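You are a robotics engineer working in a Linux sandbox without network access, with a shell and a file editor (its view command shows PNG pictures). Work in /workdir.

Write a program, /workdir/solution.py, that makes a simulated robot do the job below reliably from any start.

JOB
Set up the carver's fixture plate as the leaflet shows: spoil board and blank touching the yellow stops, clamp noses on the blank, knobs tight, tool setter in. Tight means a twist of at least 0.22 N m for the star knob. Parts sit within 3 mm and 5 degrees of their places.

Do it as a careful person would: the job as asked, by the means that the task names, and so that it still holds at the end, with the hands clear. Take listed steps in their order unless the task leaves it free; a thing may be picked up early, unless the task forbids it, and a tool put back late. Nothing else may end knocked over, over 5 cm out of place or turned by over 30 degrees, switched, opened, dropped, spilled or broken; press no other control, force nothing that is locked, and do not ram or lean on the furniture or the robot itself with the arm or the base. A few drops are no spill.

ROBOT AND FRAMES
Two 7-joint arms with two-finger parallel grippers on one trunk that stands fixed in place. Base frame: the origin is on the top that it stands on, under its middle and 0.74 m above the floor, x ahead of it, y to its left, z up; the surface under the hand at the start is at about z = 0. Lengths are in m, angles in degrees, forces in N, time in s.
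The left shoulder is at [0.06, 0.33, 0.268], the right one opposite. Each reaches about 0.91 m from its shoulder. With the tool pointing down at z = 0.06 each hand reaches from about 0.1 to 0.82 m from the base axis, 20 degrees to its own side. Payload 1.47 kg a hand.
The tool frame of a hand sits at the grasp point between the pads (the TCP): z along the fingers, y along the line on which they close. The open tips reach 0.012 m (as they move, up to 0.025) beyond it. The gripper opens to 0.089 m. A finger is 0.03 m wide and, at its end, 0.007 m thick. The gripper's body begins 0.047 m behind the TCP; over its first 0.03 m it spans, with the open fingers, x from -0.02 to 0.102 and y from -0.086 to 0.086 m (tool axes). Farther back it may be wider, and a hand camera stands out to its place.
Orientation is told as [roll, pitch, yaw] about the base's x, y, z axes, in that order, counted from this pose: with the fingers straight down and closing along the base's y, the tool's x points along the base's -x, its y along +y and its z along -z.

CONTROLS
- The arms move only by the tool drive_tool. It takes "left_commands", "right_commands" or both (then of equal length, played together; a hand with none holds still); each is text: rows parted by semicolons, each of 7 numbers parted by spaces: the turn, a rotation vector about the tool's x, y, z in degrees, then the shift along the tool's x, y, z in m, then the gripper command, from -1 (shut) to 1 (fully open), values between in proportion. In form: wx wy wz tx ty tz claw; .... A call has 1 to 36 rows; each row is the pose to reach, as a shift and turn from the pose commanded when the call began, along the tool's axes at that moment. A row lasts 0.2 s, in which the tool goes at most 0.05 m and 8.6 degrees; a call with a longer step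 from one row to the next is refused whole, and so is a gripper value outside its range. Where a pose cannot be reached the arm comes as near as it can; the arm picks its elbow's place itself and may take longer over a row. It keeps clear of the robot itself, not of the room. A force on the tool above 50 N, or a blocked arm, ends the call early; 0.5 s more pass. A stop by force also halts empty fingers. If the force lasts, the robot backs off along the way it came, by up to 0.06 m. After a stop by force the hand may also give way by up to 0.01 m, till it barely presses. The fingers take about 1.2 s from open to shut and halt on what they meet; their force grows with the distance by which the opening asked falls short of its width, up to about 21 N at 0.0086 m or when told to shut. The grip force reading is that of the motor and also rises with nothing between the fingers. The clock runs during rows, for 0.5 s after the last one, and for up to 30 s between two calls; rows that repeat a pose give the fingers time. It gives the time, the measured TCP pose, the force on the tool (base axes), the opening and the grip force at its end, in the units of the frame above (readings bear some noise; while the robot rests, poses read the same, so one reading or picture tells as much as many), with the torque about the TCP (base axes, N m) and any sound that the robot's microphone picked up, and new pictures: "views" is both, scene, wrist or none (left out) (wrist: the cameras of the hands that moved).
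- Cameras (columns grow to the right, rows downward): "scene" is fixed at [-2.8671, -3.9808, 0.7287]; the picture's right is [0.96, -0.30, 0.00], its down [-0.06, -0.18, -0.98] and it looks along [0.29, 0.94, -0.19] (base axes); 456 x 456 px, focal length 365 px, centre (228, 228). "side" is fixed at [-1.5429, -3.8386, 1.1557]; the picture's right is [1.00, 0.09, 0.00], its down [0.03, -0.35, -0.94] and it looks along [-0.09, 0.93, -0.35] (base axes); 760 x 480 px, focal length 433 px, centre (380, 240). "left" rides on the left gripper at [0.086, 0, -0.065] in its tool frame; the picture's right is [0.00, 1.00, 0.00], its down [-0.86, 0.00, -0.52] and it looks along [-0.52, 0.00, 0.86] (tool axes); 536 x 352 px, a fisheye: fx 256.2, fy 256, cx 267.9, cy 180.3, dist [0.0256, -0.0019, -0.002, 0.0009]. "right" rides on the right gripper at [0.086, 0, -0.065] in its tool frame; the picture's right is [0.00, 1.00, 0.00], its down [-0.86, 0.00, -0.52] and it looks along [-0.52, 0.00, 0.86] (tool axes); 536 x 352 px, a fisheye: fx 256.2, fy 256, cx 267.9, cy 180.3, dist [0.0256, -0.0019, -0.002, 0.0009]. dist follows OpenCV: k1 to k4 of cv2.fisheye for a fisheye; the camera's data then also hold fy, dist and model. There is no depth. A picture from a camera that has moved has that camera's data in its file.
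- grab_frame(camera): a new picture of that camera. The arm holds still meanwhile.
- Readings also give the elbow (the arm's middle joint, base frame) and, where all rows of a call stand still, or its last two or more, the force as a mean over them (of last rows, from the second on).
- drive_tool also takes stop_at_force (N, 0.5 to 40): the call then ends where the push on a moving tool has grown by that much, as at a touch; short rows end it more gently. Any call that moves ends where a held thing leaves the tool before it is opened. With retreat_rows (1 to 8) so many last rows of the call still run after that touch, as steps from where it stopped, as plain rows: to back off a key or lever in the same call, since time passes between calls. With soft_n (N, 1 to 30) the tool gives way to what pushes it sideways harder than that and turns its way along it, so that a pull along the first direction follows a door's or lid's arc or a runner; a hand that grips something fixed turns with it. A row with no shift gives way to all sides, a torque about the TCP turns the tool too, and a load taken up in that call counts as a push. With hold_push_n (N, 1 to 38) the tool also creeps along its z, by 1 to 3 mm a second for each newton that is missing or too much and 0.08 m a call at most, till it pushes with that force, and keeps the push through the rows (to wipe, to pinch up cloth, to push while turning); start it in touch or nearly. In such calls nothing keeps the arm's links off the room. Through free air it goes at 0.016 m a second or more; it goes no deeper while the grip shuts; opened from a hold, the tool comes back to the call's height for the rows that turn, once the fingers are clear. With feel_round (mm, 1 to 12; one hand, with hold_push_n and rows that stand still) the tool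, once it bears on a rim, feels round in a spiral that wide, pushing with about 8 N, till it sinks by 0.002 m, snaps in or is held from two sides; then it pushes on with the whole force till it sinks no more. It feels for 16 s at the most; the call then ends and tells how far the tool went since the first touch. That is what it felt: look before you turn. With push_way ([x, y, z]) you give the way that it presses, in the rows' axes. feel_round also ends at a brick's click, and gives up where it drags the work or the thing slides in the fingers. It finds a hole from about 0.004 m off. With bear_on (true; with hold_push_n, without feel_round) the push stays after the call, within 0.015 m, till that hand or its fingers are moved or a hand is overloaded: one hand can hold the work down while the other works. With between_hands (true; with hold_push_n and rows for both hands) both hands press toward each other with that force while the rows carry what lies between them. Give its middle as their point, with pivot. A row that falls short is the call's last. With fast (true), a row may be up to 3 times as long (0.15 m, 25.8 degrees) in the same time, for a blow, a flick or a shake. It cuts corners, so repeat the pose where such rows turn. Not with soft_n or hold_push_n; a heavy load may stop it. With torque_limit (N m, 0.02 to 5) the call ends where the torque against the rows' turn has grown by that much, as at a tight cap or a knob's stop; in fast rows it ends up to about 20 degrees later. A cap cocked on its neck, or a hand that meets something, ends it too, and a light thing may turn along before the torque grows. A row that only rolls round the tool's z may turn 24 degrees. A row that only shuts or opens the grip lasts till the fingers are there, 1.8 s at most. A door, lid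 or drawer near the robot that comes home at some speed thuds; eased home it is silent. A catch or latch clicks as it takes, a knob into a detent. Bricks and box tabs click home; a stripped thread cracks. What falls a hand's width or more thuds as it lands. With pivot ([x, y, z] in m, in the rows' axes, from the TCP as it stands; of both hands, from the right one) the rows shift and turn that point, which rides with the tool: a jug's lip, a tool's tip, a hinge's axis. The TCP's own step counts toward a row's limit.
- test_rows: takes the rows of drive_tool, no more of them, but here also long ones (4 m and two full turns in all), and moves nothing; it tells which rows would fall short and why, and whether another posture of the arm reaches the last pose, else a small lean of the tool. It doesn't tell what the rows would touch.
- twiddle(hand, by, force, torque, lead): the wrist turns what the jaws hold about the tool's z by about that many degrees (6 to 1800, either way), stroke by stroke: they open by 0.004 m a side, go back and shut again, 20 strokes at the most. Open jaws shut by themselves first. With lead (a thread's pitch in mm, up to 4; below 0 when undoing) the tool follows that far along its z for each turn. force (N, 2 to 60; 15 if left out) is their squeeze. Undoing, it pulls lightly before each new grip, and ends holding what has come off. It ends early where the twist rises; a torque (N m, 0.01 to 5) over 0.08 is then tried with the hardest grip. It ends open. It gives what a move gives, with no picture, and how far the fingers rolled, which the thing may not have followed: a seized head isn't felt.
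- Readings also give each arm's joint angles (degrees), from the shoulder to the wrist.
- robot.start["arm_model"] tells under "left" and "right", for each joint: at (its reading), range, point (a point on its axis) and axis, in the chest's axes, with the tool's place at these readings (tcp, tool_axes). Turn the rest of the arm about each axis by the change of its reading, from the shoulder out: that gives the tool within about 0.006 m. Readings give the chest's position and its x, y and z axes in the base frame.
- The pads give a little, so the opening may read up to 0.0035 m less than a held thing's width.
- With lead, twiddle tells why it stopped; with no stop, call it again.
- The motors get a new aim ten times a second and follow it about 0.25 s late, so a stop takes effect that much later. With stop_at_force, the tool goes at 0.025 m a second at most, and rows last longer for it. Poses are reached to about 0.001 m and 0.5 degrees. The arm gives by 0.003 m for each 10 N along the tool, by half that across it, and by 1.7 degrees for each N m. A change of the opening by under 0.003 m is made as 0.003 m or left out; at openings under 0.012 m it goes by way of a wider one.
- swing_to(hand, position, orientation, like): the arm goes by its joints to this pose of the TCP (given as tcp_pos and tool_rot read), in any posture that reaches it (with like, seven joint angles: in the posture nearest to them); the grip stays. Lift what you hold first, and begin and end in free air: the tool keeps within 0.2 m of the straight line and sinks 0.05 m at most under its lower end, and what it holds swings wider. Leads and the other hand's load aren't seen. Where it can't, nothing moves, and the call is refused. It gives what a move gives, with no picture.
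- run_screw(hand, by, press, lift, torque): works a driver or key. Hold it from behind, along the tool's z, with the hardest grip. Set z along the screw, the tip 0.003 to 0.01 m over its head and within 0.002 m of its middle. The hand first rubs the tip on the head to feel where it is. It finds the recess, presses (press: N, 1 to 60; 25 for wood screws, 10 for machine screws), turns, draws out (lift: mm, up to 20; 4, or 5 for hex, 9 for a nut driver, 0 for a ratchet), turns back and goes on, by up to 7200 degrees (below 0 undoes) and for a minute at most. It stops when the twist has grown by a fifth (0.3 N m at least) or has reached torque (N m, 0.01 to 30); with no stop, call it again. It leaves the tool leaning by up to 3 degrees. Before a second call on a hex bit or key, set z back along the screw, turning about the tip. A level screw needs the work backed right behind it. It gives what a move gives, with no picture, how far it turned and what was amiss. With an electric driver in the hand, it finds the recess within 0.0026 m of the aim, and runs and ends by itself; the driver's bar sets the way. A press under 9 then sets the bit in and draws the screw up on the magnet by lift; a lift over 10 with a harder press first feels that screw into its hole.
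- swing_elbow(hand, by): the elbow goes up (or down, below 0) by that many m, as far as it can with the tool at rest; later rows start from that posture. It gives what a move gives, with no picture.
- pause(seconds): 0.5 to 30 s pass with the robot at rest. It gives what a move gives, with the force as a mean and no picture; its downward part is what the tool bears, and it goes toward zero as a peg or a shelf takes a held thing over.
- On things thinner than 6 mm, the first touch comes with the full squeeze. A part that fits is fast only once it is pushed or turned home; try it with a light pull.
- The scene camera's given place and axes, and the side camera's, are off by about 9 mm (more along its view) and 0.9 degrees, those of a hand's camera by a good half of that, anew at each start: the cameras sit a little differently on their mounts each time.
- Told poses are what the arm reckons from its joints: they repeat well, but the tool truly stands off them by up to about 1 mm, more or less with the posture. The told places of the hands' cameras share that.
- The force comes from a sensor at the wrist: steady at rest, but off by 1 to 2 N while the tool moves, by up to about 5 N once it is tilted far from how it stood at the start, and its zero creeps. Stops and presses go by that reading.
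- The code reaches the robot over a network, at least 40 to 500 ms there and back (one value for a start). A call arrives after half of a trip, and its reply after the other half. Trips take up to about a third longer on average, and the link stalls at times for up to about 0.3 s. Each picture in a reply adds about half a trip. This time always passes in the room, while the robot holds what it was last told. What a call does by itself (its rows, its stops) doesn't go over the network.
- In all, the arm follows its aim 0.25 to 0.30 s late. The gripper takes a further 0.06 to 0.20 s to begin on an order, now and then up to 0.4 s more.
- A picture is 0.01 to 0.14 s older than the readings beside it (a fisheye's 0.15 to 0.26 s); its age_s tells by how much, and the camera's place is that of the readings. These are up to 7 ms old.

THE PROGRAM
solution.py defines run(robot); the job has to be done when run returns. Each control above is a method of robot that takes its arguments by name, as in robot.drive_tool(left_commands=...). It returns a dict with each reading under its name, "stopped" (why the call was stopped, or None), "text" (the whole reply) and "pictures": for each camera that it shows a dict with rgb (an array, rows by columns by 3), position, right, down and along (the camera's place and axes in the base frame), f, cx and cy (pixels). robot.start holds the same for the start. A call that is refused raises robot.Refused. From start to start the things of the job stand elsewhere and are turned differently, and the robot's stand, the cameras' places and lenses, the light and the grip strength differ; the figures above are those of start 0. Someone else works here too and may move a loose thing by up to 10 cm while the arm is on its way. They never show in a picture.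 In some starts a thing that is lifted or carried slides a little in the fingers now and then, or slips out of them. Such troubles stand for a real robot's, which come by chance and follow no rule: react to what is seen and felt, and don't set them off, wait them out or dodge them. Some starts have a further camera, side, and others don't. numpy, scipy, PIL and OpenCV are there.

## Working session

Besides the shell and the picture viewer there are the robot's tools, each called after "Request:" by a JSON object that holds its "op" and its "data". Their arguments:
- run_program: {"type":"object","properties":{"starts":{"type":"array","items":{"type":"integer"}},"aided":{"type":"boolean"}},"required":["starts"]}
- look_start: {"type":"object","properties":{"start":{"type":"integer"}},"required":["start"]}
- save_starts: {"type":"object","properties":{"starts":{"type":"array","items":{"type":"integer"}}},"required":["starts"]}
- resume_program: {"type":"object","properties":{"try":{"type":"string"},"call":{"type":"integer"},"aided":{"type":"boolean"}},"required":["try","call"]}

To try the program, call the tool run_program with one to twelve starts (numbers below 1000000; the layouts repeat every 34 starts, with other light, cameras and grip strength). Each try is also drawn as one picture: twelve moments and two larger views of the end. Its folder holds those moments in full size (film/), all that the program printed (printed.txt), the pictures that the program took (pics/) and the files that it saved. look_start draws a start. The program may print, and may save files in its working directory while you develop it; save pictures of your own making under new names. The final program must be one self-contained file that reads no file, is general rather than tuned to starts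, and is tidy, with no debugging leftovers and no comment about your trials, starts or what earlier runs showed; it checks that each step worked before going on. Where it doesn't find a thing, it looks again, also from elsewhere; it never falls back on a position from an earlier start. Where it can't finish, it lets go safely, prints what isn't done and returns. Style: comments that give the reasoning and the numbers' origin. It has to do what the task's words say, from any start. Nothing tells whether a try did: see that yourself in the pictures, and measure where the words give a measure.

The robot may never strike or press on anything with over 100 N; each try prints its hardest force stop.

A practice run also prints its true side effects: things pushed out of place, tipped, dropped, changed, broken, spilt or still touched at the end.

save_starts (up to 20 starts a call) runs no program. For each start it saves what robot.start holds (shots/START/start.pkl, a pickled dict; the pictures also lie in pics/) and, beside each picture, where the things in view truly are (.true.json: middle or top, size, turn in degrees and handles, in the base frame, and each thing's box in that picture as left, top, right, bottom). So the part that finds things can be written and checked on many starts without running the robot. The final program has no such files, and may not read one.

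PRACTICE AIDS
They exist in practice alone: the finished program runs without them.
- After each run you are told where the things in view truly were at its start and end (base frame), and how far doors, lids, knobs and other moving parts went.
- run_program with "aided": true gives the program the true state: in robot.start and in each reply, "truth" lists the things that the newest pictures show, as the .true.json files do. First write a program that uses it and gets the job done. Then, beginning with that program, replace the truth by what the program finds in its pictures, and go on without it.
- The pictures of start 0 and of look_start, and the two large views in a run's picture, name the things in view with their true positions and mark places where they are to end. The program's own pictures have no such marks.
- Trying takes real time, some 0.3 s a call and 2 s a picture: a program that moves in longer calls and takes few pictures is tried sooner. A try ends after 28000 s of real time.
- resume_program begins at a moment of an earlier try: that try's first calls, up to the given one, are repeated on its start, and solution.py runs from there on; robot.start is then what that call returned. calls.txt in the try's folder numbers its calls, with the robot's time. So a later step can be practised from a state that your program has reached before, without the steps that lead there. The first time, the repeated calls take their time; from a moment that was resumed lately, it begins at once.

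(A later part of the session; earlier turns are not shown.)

```bash
cd /workdir && ls && wc -l src/* && cat src/a_parts.py
```

```text
__pycache__
ba.pkl
ba.py
ba2.py
base.py
build.sh
cam.py
carve.py
carve_left.pkl
carve_right.pkl
cases
cl.py
col.py
dims.py
e1.py
e2.py
e3.py
e4.py
kin.py
lay.py
lib.py
m6.py
mont.py
mp.py
pics
rp.py
runs
shots
solution.py
src
start0
t1.py
t10.py
t11.py
t12.py
t13.py
t14.py
t15.py
t16.py
t17.py
t18.py
t19.py
t2.py
t20.py
t21.py
t22.py
t23.py
t24.py
t25.py
t26.py
t27.py
t28.py
t29.py
t3.py
t4.py
t5.py
t6.py
t7.py
t8.py
t9.py
tr.py
v
x_links.py
x_survey.py
x_swing.py
xl.pkl
   276 src/a_parts.py
   515 src/b_vision.py
   403 src/c_motion.py
   271 src/d_bench.py
    49 src/dev.py
   122 src/e_plans.py
   371 src/f_job.py
  2007 total
"""Set up the carver's fixture plate in the leaflet's order.

Stops, spoil board, blank, heel posts, clamps, knobs and tool setter are found with the hand
cameras by fitting their outlines, carried by whichever arm has room, and seated by touch.
Lengths are in m and angles in degrees unless a name says otherwise; poses are 4 x 4 matrices.
"""
import collections
import copy
import functools
import itertools

import cv2
import numpy as np
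from numpy.linalg import inv, norm
from scipy.ndimage import maximum_filter1d
from scipy.optimize import least_squares
from scipy.sparse.csgraph import dijkstra
from scipy.spatial import ConvexHull
from scipy.spatial.distance import cdist
from scipy.spatial.transform import Rotation

# ------------------------------------------------------------------------------------ geometry

X, Y, Z = np.eye(3)


class Trouble(Exception):
    """A step did not work out; the message says why."""


def pose(rotation=np.eye(3), position=(0, 0, 0)):
    T = np.eye(4)
    T[:3, :3], T[:3, 3] = rotation, position
    return T


def shift(position):
    return pose(position=position)


def turn(axis, degrees):
    return pose(Rotation.from_rotvec(np.multiply(axis, degrees), degrees=True).as_matrix())


def apply(T, points):
    return np.asarray(points) @ T[:3, :3].T + T[:3, 3]


def unit(v):
    return v / (norm(v, axis=-1, keepdims=True) + 1e-12)


def angle(u, v):
    return np.degrees(np.arccos(np.clip(unit(u) @ unit(v), -1, 1)))


def rotation_between(A, B):
    """Rotation vector (radians, base axes) that takes pose A's axes to pose B's."""
    return Rotation.from_matrix(B[:3, :3] @ A[:3, :3].T).as_rotvec()


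def blend(A, B, share):
    R = Rotation.from_rotvec(share * rotation_between(A, B)).as_matrix() @ A[:3, :3]
    return pose(R, A[:3, 3] + share * (B[:3, 3] - A[:3, 3]))


def ramp(value, low, high):
    return np.clip((value - low) / (high - low), 0, 1)


def disc(radius):
    return cv2.getStructuringElement(cv2.MORPH_ELLIPSE, (2 * radius + 1,) * 2)


def lathe(*profile):
    """Corners of a convex turned body, from (radius, height) pairs."""
    a = np.radians(np.arange(0, 360, 15))
    return np.vstack([np.c_[r * np.cos(a), r * np.sin(a), np.full(len(a), z)] for r, z in profile])


def box(low, high):
    return np.array(list(itertools.product(*zip(low, high))))


def slab(length, width, height):
    return box((-length / 2, -width / 2, 0), (length / 2, width / 2, height))


def beyond(corners, points):
    """How far points lie outside a convex body as seen from above, below zero inside."""
    sides = ConvexHull(corners[:, :2]).equations
    return (points[..., :2] @ sides[:, :2].T + sides[:, 2]).max(-1)


def skin(pieces, spacing=0.004):
    """Points that cover the surfaces of convex pieces, for clearance checks."""
    points = []
    for piece in pieces:
        for a, b, c in piece[ConvexHull(piece).simplices]:
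            n = int(max(norm(b - a), norm(c - a), norm(c - b)) / spacing) + 1
            i, j = np.triu_indices(n + 1)
            points.append(a + np.outer(i / n, b - a) + np.outer((j - i) / n, c - a))
    points = np.vstack(points)
    return points[np.unique(np.round(points / spacing * 1.3), axis=0, return_index=True)[1]]


# ------------------------------------------------------------------------------- the kit's parts
# All sizes are those of the kit, measured from close views with a calibrated hand camera.
# A part's frame has its origin in the middle of its underside and z up as it is fitted.

class Shape:
    """A kind of part.

    pieces: convex bodies in its colour; marks: (corners, facing) of patches in another colour;
    rests: (turn, yaws, rarity) for each way it can lie on a level top;
    pinches: (closing axis, width, point to hold, how far the tips may pass below that point);
    spin: the turn about z after which it looks the same again.
    """

    def __init__(self, name, pieces, rests, pinches=(), spin=360, marks=(), count=1):
        self.name, self.pieces, self.rests, self.pinches = name, pieces, rests, pinches
        self.spin, self.marks, self.count, self.kind = spin, marks, count, self
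        self.corners = np.vstack(list(pieces) + [corners for corners, _ in marks])
        self.height = self.corners[:, 2].max()
        self.middle = Z * self.height / 2
        self.radius = norm(self.corners - self.middle, axis=1).max()
        self.skin = skin(pieces)

    def looking(self, pieces):
        """The same kind of part with another outline."""
        other = copy.copy(self)
        other.pieces = pieces
        return other

    def resting(self, turned, xy, level):
        """The pose with the given turn, its middle over xy and its lowest point on level."""
        low = apply(turned, self.corners)[:, 2].min()
        return shift([*(np.asarray(xy[:2]) - apply(turned, self.middle)[:2]), level - low]) @ turned


UPRIGHT, UPSIDE_DOWN, ON_SIDE, ON_END = np.eye(4), turn(X, 180), turn(X, 90), turn(Y, -90)
ROUND = 15
ROUND_RESTS = [(UPRIGHT, [0], 0), (ON_END, range(0, 360, 20), 0.03), (UPSIDE_DOWN, [0], 0.1)]
FLAT_RESTS = [(UPRIGHT, range(0, 180, 10), 0)]
SPIGOT = 0.013


def pin_shape(name, radius, height):
    """The tips end 6 mm above the head's shoulder, and so above the plate."""
    pieces = [lathe((0.0033, 0), (0.0045, 0.002), (0.0045, SPIGOT)), lathe((radius, SPIGOT), (radius, height))]
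    return Shape(name, pieces, ROUND_RESTS, [(Y, 2 * radius, 0.029 * Z, 0.01)], ROUND, count=3)


def board_shape(name, thickness):
    """Held 23 mm off the middle, the fingers come down between the studs and the stops."""
    pinches = [(Y, 0.056, np.array([x, 0, thickness / 2]), 0.003) for x in (0, -0.023, 0.023)]
    return Shape(name, [slab(0.18, 0.056, thickness)], FLAT_RESTS, pinches, 180)


STOP = pin_shape("yellow stop", 0.008, 0.036)
POST = pin_shape("red heel post", 0.011, 0.041)
SPOIL = board_shape("spoil board", 0.010)
BLANK = board_shape("blank", 0.018)
BLOCK = Shape("post block", [slab(0.17, 0.096, 0.02)], FLAT_RESTS)

# The clamp's x points to its bevelled nose; the hole lies off the middle, toward the nose.
CLAMP_HOLE = np.array([0.009, 0, 0])
CLAMP = Shape(
    "strap clamp",
    [np.array([(x, y, z) for y in (-0.012, 0.012)
               for x, z in ((0.041, 0), (0.041, 0.003), (0.028, 0.01), (-0.041, 0.01), (-0.041, 0))])],
    [(UPRIGHT, range(0, 360, 12), 0), (ON_END, range(0, 360, 30), 0.1), (UPSIDE_DOWN, range(0, 360, 12), 0.12),
     (ON_SIDE, range(0, 360, 12), 0.2), (inv(ON_SIDE), range(0, 360, 12), 0.2)],
    [(axis, width, np.array([x, 0, 0.005]), 0.003) for x in (0.009, -0.008, 0.021) for axis, width in ((Y, 0.024), (Z, 0.01))],
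    marks=[(lathe((0.0045, 0.01)) + CLAMP_HOLE, Z), (lathe((0.0045, 0)) + CLAMP_HOLE, -Z)], count=3)

# Six lobes round a core, on a brass hub. The first lobe lies on x, so pads along y meet two each.
KNOB = Shape(
    "star knob",
    [lathe((0.0145, 0.011), (0.0145, 0.023))]
    + [apply(turn(Z, a), lathe((0.005, 0.011), (0.005, 0.023))[::2] + 0.0125 * X) for a in range(0, 360, 60)],
    [(UPRIGHT, range(0, 60, 15), 0), (ON_SIDE, range(0, 360, 30), 0.1), (UPSIDE_DOWN, range(0, 60, 15), 0.12)],
    [(Y, 0.032, 0.017 * Z, 0.008)], 60, [(lathe((0.008, 0), (0.008, 0.011)), -Z)], count=3)

SETTER = Shape("tool setter", [lathe((0.016, 0), (0.016, 0.027))],
               [(UPRIGHT, [0], 0), (ON_END, range(0, 360, 20), 0.1), (UPSIDE_DOWN, [0], 0.2)],
               [(Y, 0.032, 0.02 * Z, 0.007)], ROUND, [(lathe((0.0095, 0.027), (0.0095, 0.031)), Z)])

PINS, BOARDS, WOODS = (STOP, POST), (SPOIL, BLANK), (SPOIL, BLANK, BLOCK)
COLOURS = [(STOP,), (POST,), WOODS, (CLAMP,), (KNOB,), (SETTER,)]
SHAPES = sum(COLOURS, ())

# The plate's frame has its origin on the top face, under the blank's middle, with x toward the
# leaflet and y toward the end stop, as the leaflet's view from above has it.
PLATE_TOP = 0.018
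PLATE_BODY = box((-0.11, -0.145, -PLATE_TOP), (0.11, 0.145, 0))
STOP_HOLES = [(0, 0.0982), (0.0362, 0.05), (0.0362, -0.05)]
POST_HOLES = [(0.088, 0), (-0.088, 0.048), (-0.088, -0.048)]
POCKET, POCKET_DEPTH = (0.07, -0.108), 0.008
STACK = SPOIL.height + BLANK.height
STUDS = [(0.05, 0), (-0.05, 0.048), (-0.05, -0.048)]
STUD_HEIGHT = 0.045
STUD_BODIES = [lathe((0.004, 0), (0.004, STUD_HEIGHT)) + (*xy, 0) for xy in STUDS]
PLAIN_HOLES = [(0.088, 0.1), (0.088, 0.05), (0.088, -0.05), (-0.04, 0.125), (-0.04, -0.125),
               (-0.088, 0.1), (-0.088, 0), (-0.088, -0.1)]
# Circles to sight on: (middle, outer radius, the part whose colour it has).
DARK = "dark hole"
RINGS = ([(xy, 0.012, STOP) for xy in STOP_HOLES] + [(xy, 0.012, POST) for xy in POST_HOLES]
         + [(POCKET, 0.0233, SETTER)])
CIRCLES = RINGS + [(xy, 0.0049, DARK) for xy in PLAIN_HOLES]

# The leaflet leans back on a stand, at 60 degrees; its frame has its origin in the middle of its foot.
LEAFLET_BODY = np.array([(x, y, z) for y in (-0.21, 0.21) for x, z in ((0, 0), (0.15, 0.265), (0.193, 0))])
LEAFLET_FACES = np.vstack([np.unique(ConvexHull(LEAFLET_BODY).equations.round(6), axis=0), (0, 0, 1, -0.265)])

# The robot's fixed parts as balls (x, y, z, radius): the mast's foot and bracket, its pole, which
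# leans back by 1 in 4, and its head; then the column under a shoulder, from the shoulder's foot.
MAST = np.array([(0, 0, 0.02, 0.055), (0, 0, 0.07, 0.045), (0.04, 0, 0.1, 0.037), (-0.05, 0, 0.1, 0.04)]
                + [(0.03 - z / 4, 0, z, 0.025) for z in np.arange(0.13, 0.77, 0.03)] + [(-0.16, 0, 0.82, 0.07)])
COLUMN = np.array([(0, 0, 0.01, 0.068)] + [(0, 0, z, 0.057) for z in np.arange(0.05, 0.24, 0.045)])

# ------------------------------------------------------------------------------------- the hand

FULL_OPENING = 0.089
PAD_HALF_WIDTH = 0.016
NO_LOAD = np.zeros((0, 3))
# The tool's axes at zero roll, pitch and yaw, and the camera's nominal mount, both as specified.
TOOL_DOWN = pose(np.diag([-1.0, 1, -1]))
CAMERA_MOUNT = pose(np.array([Y, unit(np.array([-0.856, 0, -0.517])), unit(np.array([-0.517, 0, 0.856]))]).T,
                    (0.086, 0, -0.065))


def tip_reach(opening):
    """How far the tips stand beyond the TCP: they swing on links of 55 mm (from touching a top)."""
    return np.sqrt(0.055 ** 2 - ((opening - 0.017) / 2) ** 2) - 0.0296


def hand_boxes(opening):
    """The gripper as (low, high) boxes in its tool frame, sized from the other hand's pictures."""
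    w, tip = opening / 2, tip_reach(opening)
    finger = [((-PAD_HALF_WIDTH, w, tip - 0.04), (PAD_HALF_WIDTH, w + 0.007, tip)),
              ((-0.009, w, tip - 0.042), (0.009, w + 0.0135, tip - 0.007)),
              ((-0.015, w - 0.004, tip - 0.058), (0.015, w + 0.025, tip - 0.04)),
              ((-0.015, 0.02, tip - 0.1), (0.015, min(w + 0.05, 0.087), tip - 0.058))]
    mirrored = [((a[0], -b[1], a[2]), (b[0], -a[1], b[2])) for a, b in finger]
    body = [((-0.024, -0.054, -0.08), (0.034, 0.054, -0.047)),
            ((-0.036, -0.054, -0.17), (0.038, 0.054, -0.08)),
            ((-0.057, -0.02, -0.125), (-0.03, 0.02, -0.078)),
            ((0.035, -0.01, -0.127), (0.08, 0.01, -0.088)),
            ((0.074, -0.016, -0.1), (0.11, 0.016, -0.062)),
            ((-0.046, -0.046, -0.29), (0.046, 0.046, -0.17))]
    return np.array(finger + mirrored + body)


def hand_corners(opening):
    return np.vstack([box(low, high) for low, high in hand_boxes(opening)])


@functools.cache
def hand_skin(*openings):
    """Points all over the hand, with its fingers at each of the openings."""
    fingers = [box(*size) for opening in openings for size in hand_boxes(opening)[:8]]
    return np.vstack([skin(fingers, 0.004), skin([box(*size) for size in hand_boxes(0)[8:]], 0.009),
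                      *(hand_corners(opening) for opening in openings)])


@functools.cache
def hand_shell(opening):
    """A coarser skin, for keeping the hand off the walls and the leaflet."""
    return np.vstack([skin([box(*size) for size in hand_boxes(opening)[:-1]], 0.025), hand_corners(opening)[:-8]])


def tool_pose(position, yaw, pitch=0):
    return shift(position) @ turn(Z, yaw) @ turn(Y, pitch) @ TOOL_DOWN
```

```bash
cd /workdir && cat src/b_vision.py
```

```text
# --------------------------------------------------------------------------------------- seeing

ANY = "any colour"


def sample(image, uv):
    uv = uv.astype(np.float32)
    flat = uv.reshape(len(uv), -1, 2)
    out = cv2.remap(image, flat[..., 0], flat[..., 1], cv2.INTER_LINEAR, borderMode=cv2.BORDER_REPLICATE)
    return out.reshape(uv.shape[:-1] + image.shape[2:])


def chroma(rgb):
    """Log ratios red/green and green/blue, which shade leaves alone, and log brightness."""
    log = np.log(cv2.GaussianBlur(rgb.astype(np.float32), (0, 0), 0.8) + 3)
    return log[..., 0] - log[..., 1], log[..., 1] - log[..., 2], log[..., 1]


def bench_tint(rgb):
    """The bench's colour ratios in a wide view, which cancel the camera's colour cast.

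    Nearly all of such a view is grey or the yellower bench, so the two are split on green/blue.
    """
    a, b, light = chroma(rgb)
    pale = (abs(a - 0.1) < 0.3) & (abs(b - 0.12) < 0.33) & (light > np.log(60))
    a, b = a[pale], b[pale]
    split = np.percentile(b, [5, 95]).mean()
    for _ in range(6):
        split = (np.median(b[b > split]) + np.median(b[b <= split])) / 2
    return np.median(a[b > split]), np.median(b[b > split])


class View:
    """A hand camera's picture, with the pose of the tool that it rode on."""

    def __init__(self, picture, side, tool, mount, tint):
        self.rgb = np.asarray(picture["rgb"])
        self.focal = np.array([picture["f"], picture.get("fy", picture["f"])])
        self.centre = np.array([picture["cx"], picture["cy"]])
        self.dist = np.asarray(picture["dist"])
        self.side, self.tool = side, tool
        self.set_mount(mount)
        a, b, self.light = chroma(self.rgb)
        self.a, self.b = a - tint[0], b - tint[1]
        self.colour = np.dstack([a, b, 0.6 * self.light])
        # Blur mixes light linearly, so edges are located in gamma-free values.
        self.linear = cv2.GaussianBlur((self.rgb.astype(np.float32) / 255) ** 2.2, (0, 0), 0.5)
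        # The lens draws a circle of about 280 px; outside it the picture is black.
        v, u = np.indices(self.a.shape)
        self.framed = np.hypot(u - self.centre[0], v - self.centre[1]) < 1.03 * self.focal[0]
        self.framed[:2] = self.framed[-2:] = self.framed[:, :2] = self.framed[:, -2:] = False
        self.clear = self.framed.copy()
        self.on_bench = self.framed.copy()
        self.painted = {}
        self.masks = {}

    def set_mount(self, mount):
        self.T = self.tool @ mount
        self.eye = self.T[:3, 3]

    def local(self, points):
        return (np.asarray(points) - self.eye) @ self.T[:3, :3]

    def lens(self, local):
        r = np.hypot(local[..., 0], local[..., 1]) + 1e-12
        theta = np.minimum(np.arctan2(r, local[..., 2]), 1.6)
        bent = theta * np.polyval([*self.dist[::-1], 1], theta ** 2)
        return self.centre + self.focal * local[..., :2] * (bent / r)[..., None]

    def project(self, points):
        return self.lens(self.local(points))

    def ground(self, uv, level):
        """Where the rays through pixels meet a level plane; rays that miss it end far away."""
        d = (np.asarray(uv) - self.centre) / self.focal
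        bent = theta = norm(d, axis=-1, keepdims=True) + 1e-12
        for _ in range(4):
            theta = bent / np.polyval([*self.dist[::-1], 1], theta ** 2)
        ray = np.concatenate([d / bent * np.sin(theta), np.cos(theta)], -1) @ self.T[:3, :3].T
        return self.eye + ray * (level - self.eye[2]) / np.minimum(ray[..., 2:], -1e-3)

    def at(self, mask, uv):
        """A mask's values at pixels, False outside the picture."""
        u, v = np.round(uv[..., 0]).astype(int), np.round(uv[..., 1]).astype(int)
        inside = (u >= 0) & (u < mask.shape[1]) & (v >= 0) & (v < mask.shape[0])
        return inside & mask[v * inside, u * inside]

    def cover(self, bodies, grow=0):
        """The pixels that convex bodies (corners in the base frame) cover."""
        mask = np.zeros(self.a.shape, np.uint8)
        for corners in bodies:
            local = self.local(corners)
            if local[:, 2].max() < 0.005:
                continue
            local[:, 2] = np.maximum(local[:, 2], 0.005)
            rim = local[cv2.convexHull((local[:, :2] / local[:, 2:]).astype(np.float32), returnPoints=False)[:, 0]]
            # Straight edges bend in a fisheye, so each is drawn in pieces.
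            t = np.linspace(0, 1, 2 + 60 // len(rim), endpoint=False)[:, None]
            rim = (rim[:, None] * (1 - t) + np.roll(rim, -1, 0)[:, None] * t).reshape(-1, 3)
            cv2.fillPoly(mask, [np.round(self.lens(rim) * 8).astype(np.int32)], 1, shift=3)
        return cv2.dilate(mask, disc(grow)) > 0

    def mask(self, shape):
        """How much each pixel looks like the shape's colour, from 0 to 1.

        The limits lie between the parts' typical ratios against the bench: yellow (0.2, 1.4),
        red (1.3, -0.1), blue (-0.6, -0.8), green (-0.85, 0.35), wood (0.2, 0.1), any grey
        (-0.1, -0.25). They lean toward grey because glare pales the colours.
        """
        shape = shape.kind
        if shape not in self.masks:
            a, b = self.a, self.b
            if shape is STOP:
                m = ramp(b - 0.6 * np.maximum(a, 0), 0.3, 0.55) * ramp(a, -0.35, -0.2) * ramp(a, 0.7, 0.5)
            elif shape is POST:
                m = ramp(a - 0.8 * b, 0.35, 0.6) * ramp(a, 0.22, 0.38)
            elif shape is CLAMP:
                m = ramp(-a - b, 0.55, 0.8) * ramp(-b, 0.33, 0.45)
            elif shape is SETTER:
                m = ramp(b - a, 0.08, 0.28) * ramp(-a, 0.1, 0.24)
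            elif shape is KNOB:
                m = self.knob_mask()
            else:
                m = ramp(a - 0.25 * b, 0.05, 0.11) * ramp(a, 0.5, 0.38) * ramp(b, 0.55, 0.42)
            self.masks[shape] = m.astype(np.float32)
        return self.masks[shape]

    def knob_mask(self):
        """A knob is colourless and darker than what lies round it; in glare only a little darker."""
        small = cv2.resize(self.light, None, fx=0.25, fy=0.25, interpolation=cv2.INTER_AREA)
        around = cv2.morphologyEx(small, cv2.MORPH_CLOSE, np.ones((25, 25), np.uint8))
        darker = cv2.resize(around, self.light.shape[::-1]) - self.light
        grey = ramp(np.hypot(self.a + 0.09, self.b + 0.25), 0.26, 0.16)
        on_bench = ramp(darker, 0.12, 0.3) * ramp(-self.b, 0.09, 0.17) * self.on_bench
        return grey * np.maximum(ramp(darker, 0.55, 0.85), on_bench)

    def wood_kind(self, patch):
        """Against the bench round it, the blank is 0.0 yellower and 0.5 darker (log units),
        the spoil board 0.06 and 0.25, the block 0.19 and 0.05."""
        around = (cv2.dilate(patch.astype(np.uint8), disc(14)) > 0) & self.clear & (abs(self.a) < 0.06) & (abs(self.b) < 0.12)
        tone = np.median(self.b[patch])
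        if around.sum() > 50:
            darker = np.percentile(self.light[around], 70) - np.median(self.light[patch])
            tone += 0.08 * (0.38 - darker) - np.median(self.b[around])
        return BLANK if tone < 0.028 else SPOIL if tone < 0.135 else BLOCK

    def edges(self, shape, uv, normal, search):
        """How far along each outward normal the shape's colour ends (px), and where it does.

        In place of a shape, DARK asks for the end of a dark patch and ANY for any change of colour.
        """
        steps = np.arange(-search - 3, search + 3.1, 0.5)
        along = uv[:, None] + normal[:, None] * steps[:, None]
        image = self.colour if shape is ANY else -self.light / 0.6 if shape is DARK else self.mask(shape)
        total = np.cumsum(sample(image, along), 1)
        k = np.arange(6, len(steps) - 6)
        drop = (total[:, k - 1] - total[:, k - 5] - total[:, k + 4] + total[:, k]) / 4
        if shape is ANY:
            change = norm(drop, axis=2)
            drop = (change == maximum_filter1d(change, 7, axis=1)) * change / (change + 0.08)
        best = (drop - 0.15 * abs(steps[k]) / search).argmax(1)
        offset, found = steps[k][best], drop[np.arange(len(uv)), best] > 0.5
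        # The true edge lies where the colour is half way from the inside's to the outside's.
        for _ in range(2):
            across = offset[:, None] + np.linspace(-2.5, 2.5, 11)
            colours = sample(self.linear, uv[:, None] + normal[:, None] * across[..., None])
            span = colours[:, :1] - colours[:, -1:]
            share = ((colours - colours[:, -1:]) * span).sum(2) / ((span ** 2).sum(2) + 1e-9)
            share = np.clip(share, 0, 1)
            offset = offset + np.clip(0.5 * (share.sum(1) - 0.5) - 2.5, -1, 1)
        return offset, found

    def outline(self, shape, T):
        """Points (part frame) on the visible outline, their pixels and their outward normals."""
        local = [self.local(apply(T, piece)) for piece in shape.pieces]
        flat = [self.focal * p[:, :2] / np.maximum(p[:, 2:], 0.01) for p in local]
        hulls = [cv2.convexHull(p.astype(np.float32), returnPoints=False)[:, 0] for p in flat]
        rims = [p[hull] for p, hull in zip(flat, hulls)]
        sides = [np.roll(rim, -1, 0) - rim for rim in rims]
        points, ahead = [], []
        for n, (piece, hull) in enumerate(zip(shape.pieces, hulls)):
            ends = np.r_[0, np.cumsum(norm(sides[n], axis=1))]
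            spots = np.arange(0.5, ends[-1], max(1.5, ends[-1] / 250))
            i = np.searchsorted(ends, spots) - 1
            t = ((spots - ends[i]) / (ends[i + 1] - ends[i]))[:, None]
            spot, free = rims[n][i] + t * sides[n][i], np.ones(len(i), bool)
            for m in set(range(len(rims))) - {n}:
                outward = unit(sides[m])[:, ::-1] * (1, -1)
                free &= ((spot[:, None] - rims[m]) * outward).sum(2).max(1) > 0.7
            start, end = piece[hull[i]], piece[np.roll(hull, -1)[i]]
            points.append((start + t * (end - start))[free])
            ahead.append((start + t * (end - start) + 0.0005 * unit(end - start))[free])
        points = np.vstack(points)
        uv = self.project(apply(T, points))
        normal = unit(self.project(apply(T, np.vstack(ahead))) - uv)[:, ::-1] * (1, -1)
        seen = self.at(self.usable(shape), uv)
        return points[seen], uv[seen], normal[seen]

    def usable(self, shape):
        """Pixels that are neither hidden nor painted in the shape's colour."""
        return self.clear & ~self.painted[shape.kind] if shape.kind in self.painted else self.clear

    def silhouette(self, shape, T):
        """The shape's own colour as a small 0/1 picture, and that picture's top left pixel."""
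        rims = [self.project(apply(T, piece)) for piece in shape.pieces]
        if shape.radius > 0.08:
            rims = [self.project(apply(T, shape.skin[::7]))]
        origin = np.floor(np.vstack(rims).min(0)).astype(int)
        size = np.ceil(np.vstack(rims).max(0)).astype(int) - origin + 1
        image = np.zeros(size[::-1], np.float32)
        sight = unit(self.eye - apply(T, shape.middle))
        marks = [self.project(apply(T, c)) for c, facing in shape.marks if sight @ T[:3, :3] @ facing > 0.15]
        for value, group in ((1, rims), (0, marks)):
            for rim in group:
                cv2.fillConvexPoly(image, cv2.convexHull(np.round((rim - origin) * 8).astype(np.int32)), value, shift=3)
        return image, origin

    def agreement(self, shape, T):
        """Shares of the silhouette that are in plain sight, and of those that have the colour."""
        image, origin = self.silhouette(shape, T)
        uv = np.argwhere(image > 0)[:, ::-1] + origin
        uv = uv[self.at(self.usable(shape), uv)]
        return len(uv) / max(image.sum(), 1), self.mask(shape)[uv[:, 1], uv[:, 0]].mean() if len(uv) else 0.0


# How far a pose may stray from its first guess: shifts along, then turns (radians) about x, y, z.
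RESTING = np.array([0.05, 0.05, 0.0003, 0.004, 0.004, 0.5])
ANYHOW = np.array([0.05, 0.05, 0.006, 0.3, 0.3, 0.5])


def fit(shape, guess, views, leeway=RESTING, axes=np.eye(3), searches=(8, 5, 3, 3), colour=None):
    """Move a pose until the shape's outline lies on the edges in the views.

    Returns the pose and its misfit: 0 if every outline point has an edge on it, 1 if none has
    one within 1.5 px. Blur fattens or thins a shape, so each view gets an outline width of its
    own; all but the last may also slip a little, as the arm's error differs with its posture.
    """
    T, state = guess, np.zeros(6 + 3 * len(views))
    pivot = apply(guess, shape.middle)
    prior = np.r_[leeway, [0.3, 0.4, 0.4] * (len(views) - 1), 0.3, 0.01, 0.01] ** -2.0
    for search in (*searches, None):
        rows, gaps, total = [], [], 0
        for n, view in enumerate(views):
            points, uv, normal = view.outline(shape, T)
            if len(points) < 8:
                continue
            own = np.kron(np.eye(len(views))[n], np.c_[np.ones(len(uv)), normal])
            offset, found = view.edges(colour or shape, uv + normal * (own @ state[6:])[:, None], normal, search or 3)
            total += len(points)
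            world = apply(T, points)
            moves = [*axes.T, *(np.cross(axis, world - apply(T, shape.middle)) for axis in axes.T)]
            slopes = [((view.project(world + 1e-5 * move) - uv) * normal).sum(1) / 1e-5 for move in moves]
            rows.append(np.c_[np.transpose(slopes), own][found])
            gaps.append(offset[found])
        if not rows:
            return T, 1.0
        rows, gaps = np.vstack(rows), np.concatenate(gaps)
        if search is None:
            return T, 1 - np.maximum(1 - (gaps / 1.5) ** 2, 0).sum() / total
        step = np.zeros(len(state))
        for scale in (search, search / 2, search / 4, search / 5):
            # Neighbouring edge points err together, so each counts as if it were good to 1 px only.
            weight = 1 / (1 + ((gaps - rows @ step) / scale) ** 2) ** 2
            step = np.linalg.solve(rows.T * weight @ rows + np.diag(prior), rows.T @ (weight * gaps) - prior * state)
        state += step
        T = (shift(pivot + axes @ state[:3]) @ pose(Rotation.from_rotvec(axes @ state[3:6]).as_matrix())
             @ shift(-pivot) @ guess)


def blobs(mask, least):
    """(pixels, middle) of each patch of a mask that is at least so large, the largest first."""
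    count, labels, stats, middles = cv2.connectedComponentsWithStats(mask.astype(np.uint8))
    order = 1 + np.argsort(-stats[1:, cv2.CC_STAT_AREA])
    return [(labels == k, middles[k]) for k in order if stats[k, cv2.CC_STAT_AREA] >= least]


def guess_poses(view, shape, patch, levels):
    """The few resting poses that best account for a patch of colour, each with its rarity."""
    pixels = np.argwhere(patch)[:, ::-1]
    low, high, middle = pixels.min(0), pixels.max(0), pixels.mean(0)
    rim = int(1.3 * shape.radius * view.focal[0] / norm(view.ground(middle, max(levels)) - view.eye)) + 4
    # A covered pixel counts +1 if it belongs to the patch, -1 if it has another colour, 0 if hidden.
    evidence = np.where(patch, 1, np.minimum(2 * view.mask(shape) - 1, 0)) * view.usable(shape)
    evidence = np.pad(evidence.astype(np.float32), rim)[low[1]:high[1] + 2 * rim + 1, low[0]:high[0] + 2 * rim + 1]
    scored = []
    for level, (turned, yaws, rarity) in itertools.product(levels, shape.rests):
        for yaw in yaws:
            rest = turn(Z, yaw) @ turned
            height = apply(shape.resting(rest, (0, 0), level), shape.middle)[2]
            image, origin = view.silhouette(shape, shape.resting(rest, view.ground(middle, height), level))
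            if (np.array(image.shape) <= evidence.shape).all():
                _, score, _, corner = cv2.minMaxLoc(cv2.matchTemplate(evidence, image, cv2.TM_CCORR))
                spot = view.ground(middle + low - rim + corner - origin, height)
                scored.append((score * (1 - rarity), shape.resting(rest, spot, level), rarity + 0.1 * (level > min(levels))))
    scored.sort(key=lambda guess: -guess[0])
    guesses = []
    for score, T, rarity in scored:
        fresh = all(norm(rotation_between(T, other)) > 0.5 or abs(T[2, 3] - other[2, 3]) > 0.005 for other, _ in guesses)
        # The upright pose is always tried, as it is by far the likeliest.
        first_upright = T[2, 2] > 0.9 and not any(other[2, 2] > 0.9 for other, _ in guesses)
        if score > 0 and (first_upright or (fresh and len(guesses) < 4 and score > 0.8 * scored[0][0])):
            guesses.append((T, rarity))
    return guesses


def hole_doubt(view, T):
    """A clamp's outline is nearly the same both ways round; the dark hole tells its nose end."""
    if abs(T[2, 2]) < 0.7:
        return 0.0
    face = lathe((0.002, 0.01 * (T[2, 2] > 0)))
    hole, other = (view.project(apply(T, face + sign * CLAMP_HOLE)) for sign in (1, -1))
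    blue = view.light + np.log(view.mask(CLAMP) + 0.3)
    return 0.3 * ramp(sample(blue, hole).mean() - sample(blue, other).mean(), -0.1, 0.2)


class Part:
    """One thing on the bench, in the pose that best suits the views that show it.

    held: its pose in the tool frame while it is in a hand; place: its pose on the plate once fitted.
    """

    def __init__(self, shape, guesses, views):
        self.shape, self.held, self.place = shape, None, None
        self.settle(guesses, views)

    def settle(self, guesses, views):
        def tried(T, rarity, leeway):
            T, misfit = fit(self.shape, T, views, leeway)
            doubt = hole_doubt(views[-1], T) if self.shape is CLAMP else 0
            return misfit + rarity + doubt, misfit, T, rarity

        results = sorted((tried(T, rarity, RESTING) for T, rarity in guesses), key=lambda result: result[0])
        self.guesses = [(T, rarity) for _, _, T, rarity in results]
        if results[0][1] > 0.25 and spread(views, apply(results[0][2], self.shape.middle)) > 25:
            # It may lean on something, which only views from different sides can tell.
            results += [tried(T, rarity + 0.13, ANYHOW) for T, rarity in self.guesses[:3]]
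        _, self.misfit, self.T, _ = min(results, key=lambda result: result[0])
        self.views = views

    def take_in(self, sighting):
        """Weigh a new sighting together with the earlier views that bear it out."""
        earlier = [view for view in self.views if sighting.shown_in(view)]
        earlier.sort(key=lambda view: -norm(view.eye - sighting.middle))
        kept = self.guesses[:1] if earlier and self.shape is sighting.shape else []
        self.shape = sighting.shape
        self.settle(sighting.guesses + kept, earlier[-2:] + sighting.views)

    def shown_in(self, view):
        seen, coloured = view.agreement(self.shape, self.T)
        return seen > 0.6 and coloured > 0.55

    @property
    def middle(self):
        return apply(self.T, self.shape.middle)

    @property
    def range(self):
        return min((norm(self.middle - view.eye) for view in self.views), default=1.0)

    @property
    def certain(self):
        """Seen from close by; anything but a plain upright pose also needs a second view."""
        return self.range < 0.27 and self.misfit < 0.45 and (self.lean < 3 or spread(self.views, self.middle) > 25)

    @property
    def lean(self):
        return angle(self.T[:3, 2], Z)

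    @property
    def bodies(self):
        return [apply(self.T, piece) for piece in (*self.shape.pieces, *(corners for corners, _ in self.shape.marks))]


def spread(views, point):
    """The widest angle between the lines on which views see a point."""
    return max(angle(a.eye - point, b.eye - point) for a in views for b in views)


def sight_circle(view, plate, xy, radius, shape):
    """The pixel of the middle of a ring or hole on the plate, or None if its rim isn't all seen."""
    spokes = lathe((1, 0))
    centre = np.array([*xy, 0.0])
    for search in (5, 2):
        rim = centre + radius * spokes
        uv = view.project(apply(plate, rim))
        outward = view.project(apply(plate, rim + 0.001 * spokes)) - uv
        if not view.at(view.clear, uv).all():
            return None
        offset, found = view.edges(shape, uv, unit(outward), search)
        grown = 0.001 * offset / norm(outward, axis=1)
        for limit in (0.003, 0.001, 0.0005):
            if found.sum() < 19:
                return None
            terms = np.c_[spokes[:, :2], np.ones(len(spokes))]
            change = np.linalg.lstsq(terms[found], grown[found], rcond=None)[0]
            found &= abs(grown - terms @ change) < limit
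        centre[:2] += change[:2]
    return view.project(apply(plate, centre)) if found.sum() >= 19 and abs(change[2]) < 0.0012 else None


def find_plate(views):
    """A rough pose of the plate from its pattern of coloured rings, or None."""
    marks = [(shape, view.ground(middle, PLATE_TOP)[:2]) for view in views for shape in (STOP, POST, SETTER)
             for _, middle in blobs((view.mask(shape) > 0.5) & view.clear, 20)]
    if not marks:
        return None
    spots = np.array([spot for _, spot in marks])
    rings = np.array([xy for xy, _, _ in RINGS])
    alike = np.array([[shape is colour for shape, _ in marks] for _, _, colour in RINGS])
    best = (4.0, None)
    for (i, m), (j, n) in itertools.combinations(np.argwhere(alike), 2):
        drawn, seen = rings[j] - rings[i], spots[n] - spots[m]
        if i == j or abs(norm(drawn) - norm(seen)) > 0.012:
            continue
        T = turn(Z, np.degrees(np.arctan2(seen[1], seen[0]) - np.arctan2(drawn[1], drawn[0])))
        T[:3, 3] = [*((spots[m] + spots[n] - T[:2, :2] @ (rings[i] + rings[j])) / 2), PLATE_TOP]
        gaps = norm((rings @ T[:2, :2].T + T[:2, 3])[:, None] - spots, axis=2) + ~alike
        score = np.maximum(1 - (gaps.min(1) / 0.015) ** 2, 0).sum()
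        if score > best[0]:
            best = (score, T)
    return best[1]


def calibrate(views, plate):
    """The camera's true mount and the plate's pose, from views with the wrist turned in between.

    A mount error turns with the wrist while the plate stays put, which tells the two apart; the
    rings' known spacing gives the camera's height. Returns the mount, the plate and the rms (px).
    """
    def unpack(v):
        return (CAMERA_MOUNT @ pose(Rotation.from_rotvec(v[3:6]).as_matrix(), v[:3]),
                shift([v[6], v[7], 0]) @ plate @ turn(Z, np.degrees(v[8])))

    def gaps(v):
        mount, found = unpack(v)
        for view in views:
            view.set_mount(mount)
        errors = [view.project(apply(found, [*xy, 0])) - uv for view, xy, uv in sightings]
        return np.r_[np.ravel(errors), v[:3] / 0.01, v[3:6] / 0.02]

    sightings, v = [], np.zeros(9)
    for view in views:
        rough = find_plate([view])
        if rough is not None:
            sightings += [(view, xy, uv) for xy, radius, shape in RINGS
                          if (uv := sight_circle(view, rough, xy, radius, shape)) is not None]
    for _ in range(3):
        if len(sightings) < 12:
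            return None, None, np.inf
        result = least_squares(gaps, v, x_scale=0.001, loss="soft_l1", f_scale=0.4)
        v, errors = result.x, gaps(result.x)[:-6]
        sightings = [(view, xy, uv) for view in views for xy, radius, shape in CIRCLES
                     if (uv := sight_circle(view, unpack(v)[1], xy, radius, shape)) is not None]
    return *unpack(v), np.sqrt(np.mean(errors ** 2))


def plate_seen_from(view, plate, near):
    """The plate as this one view has it, best near a point: cancels the arm's posture error."""
    rows, gaps = [], []
    for xy, radius, shape in CIRCLES:
        uv = sight_circle(view, plate, xy, radius, shape)
        if uv is not None:
            spot = apply(plate, [*xy, 0])
            error = 0.2 + 4 * norm((spot - near)[:2])
            rows.append((view.project(spot + 1e-4 * np.eye(3)) - view.project(spot)).T / 1e-4 / error)
            gaps.append((uv - view.project(spot)) / error)
    if len(rows) < 2:
        return plate
    rows, gaps = np.vstack(rows), np.concatenate(gaps)
    # The arm is told to within about 1 mm, and most of that is already in its own calibration.
    move = least_squares(lambda d: np.r_[rows @ d - gaps, d / (0.001, 0.001, 0.0005)], np.zeros(3),
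                         x_scale=0.001, loss="soft_l1").x
    return shift(move) @ plate


def bench_share(views, points):
    """For points on the bench's level: how often they have its colour, and how often they are seen."""
    hits, seen = 0, 0
    for view in views:
        uv = view.project(points)
        visible = view.at(view.clear, uv)
        hits = hits + (visible & view.at((abs(view.a) < 0.11) & (abs(view.b) < 0.125), uv))
        seen = seen + visible
    return hits, seen


def bench_edge(views, start, direction, across):
    """How far from start the bench's colour reaches along a direction, over a strip across it."""
    steps = np.arange(0, 0.9, 0.005)
    points = start + steps[:, None, None] * direction + across[:, None] * np.cross(Z, direction)
    hits, seen = bench_share(views, points)
    # The edge is where the evidence for the bench's colour stops adding up.
    last = np.cumsum(hits.sum(1) - 0.3 * seen.sum(1)).argmax()
    return steps[last] if hits[last].any() and seen[last + 1:last + 8].sum() >= 20 else None


def find_leaflet(views, plate):
    """The leaflet's pose: bench colour lies just outside its foot and lower sides, none inside."""
    foot, side = np.linspace(-0.205, 0.205, 30), np.linspace(0.005, 0.1, 10)
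    slope = unit(LEAFLET_BODY[1] - LEAFLET_BODY[0])

    def border(inset):
        return np.vstack([np.outer(foot, Y) + inset * (slope if inset > 0 else X)]
                         + [np.outer(side, slope) + sign * (0.21 - inset) * Y for sign in (1, -1)])

    best = plate @ shift([0.19, 0, -PLATE_TOP])
    for inset, reach, swing, count in ((0.02, 0.14, 6, 15), (0.008, 0.024, 3, 9), (0.003, 0.006, 1, 7)):
        steps = np.linspace(-reach, reach, count)
        poses = [best @ shift([x, y, 0]) @ turn(Z, a) for x in steps for y in steps for a in np.linspace(-swing, swing, 5)]
        inside, outside = (np.array([apply(T, points) for T in poses]) for points in (border(inset), border(-inset)))
        scores = bench_share(views, outside)[0].sum(1) - 2 * bench_share(views, inside)[0].sum(1)
        best = poses[scores.argmax()]
    return best
```

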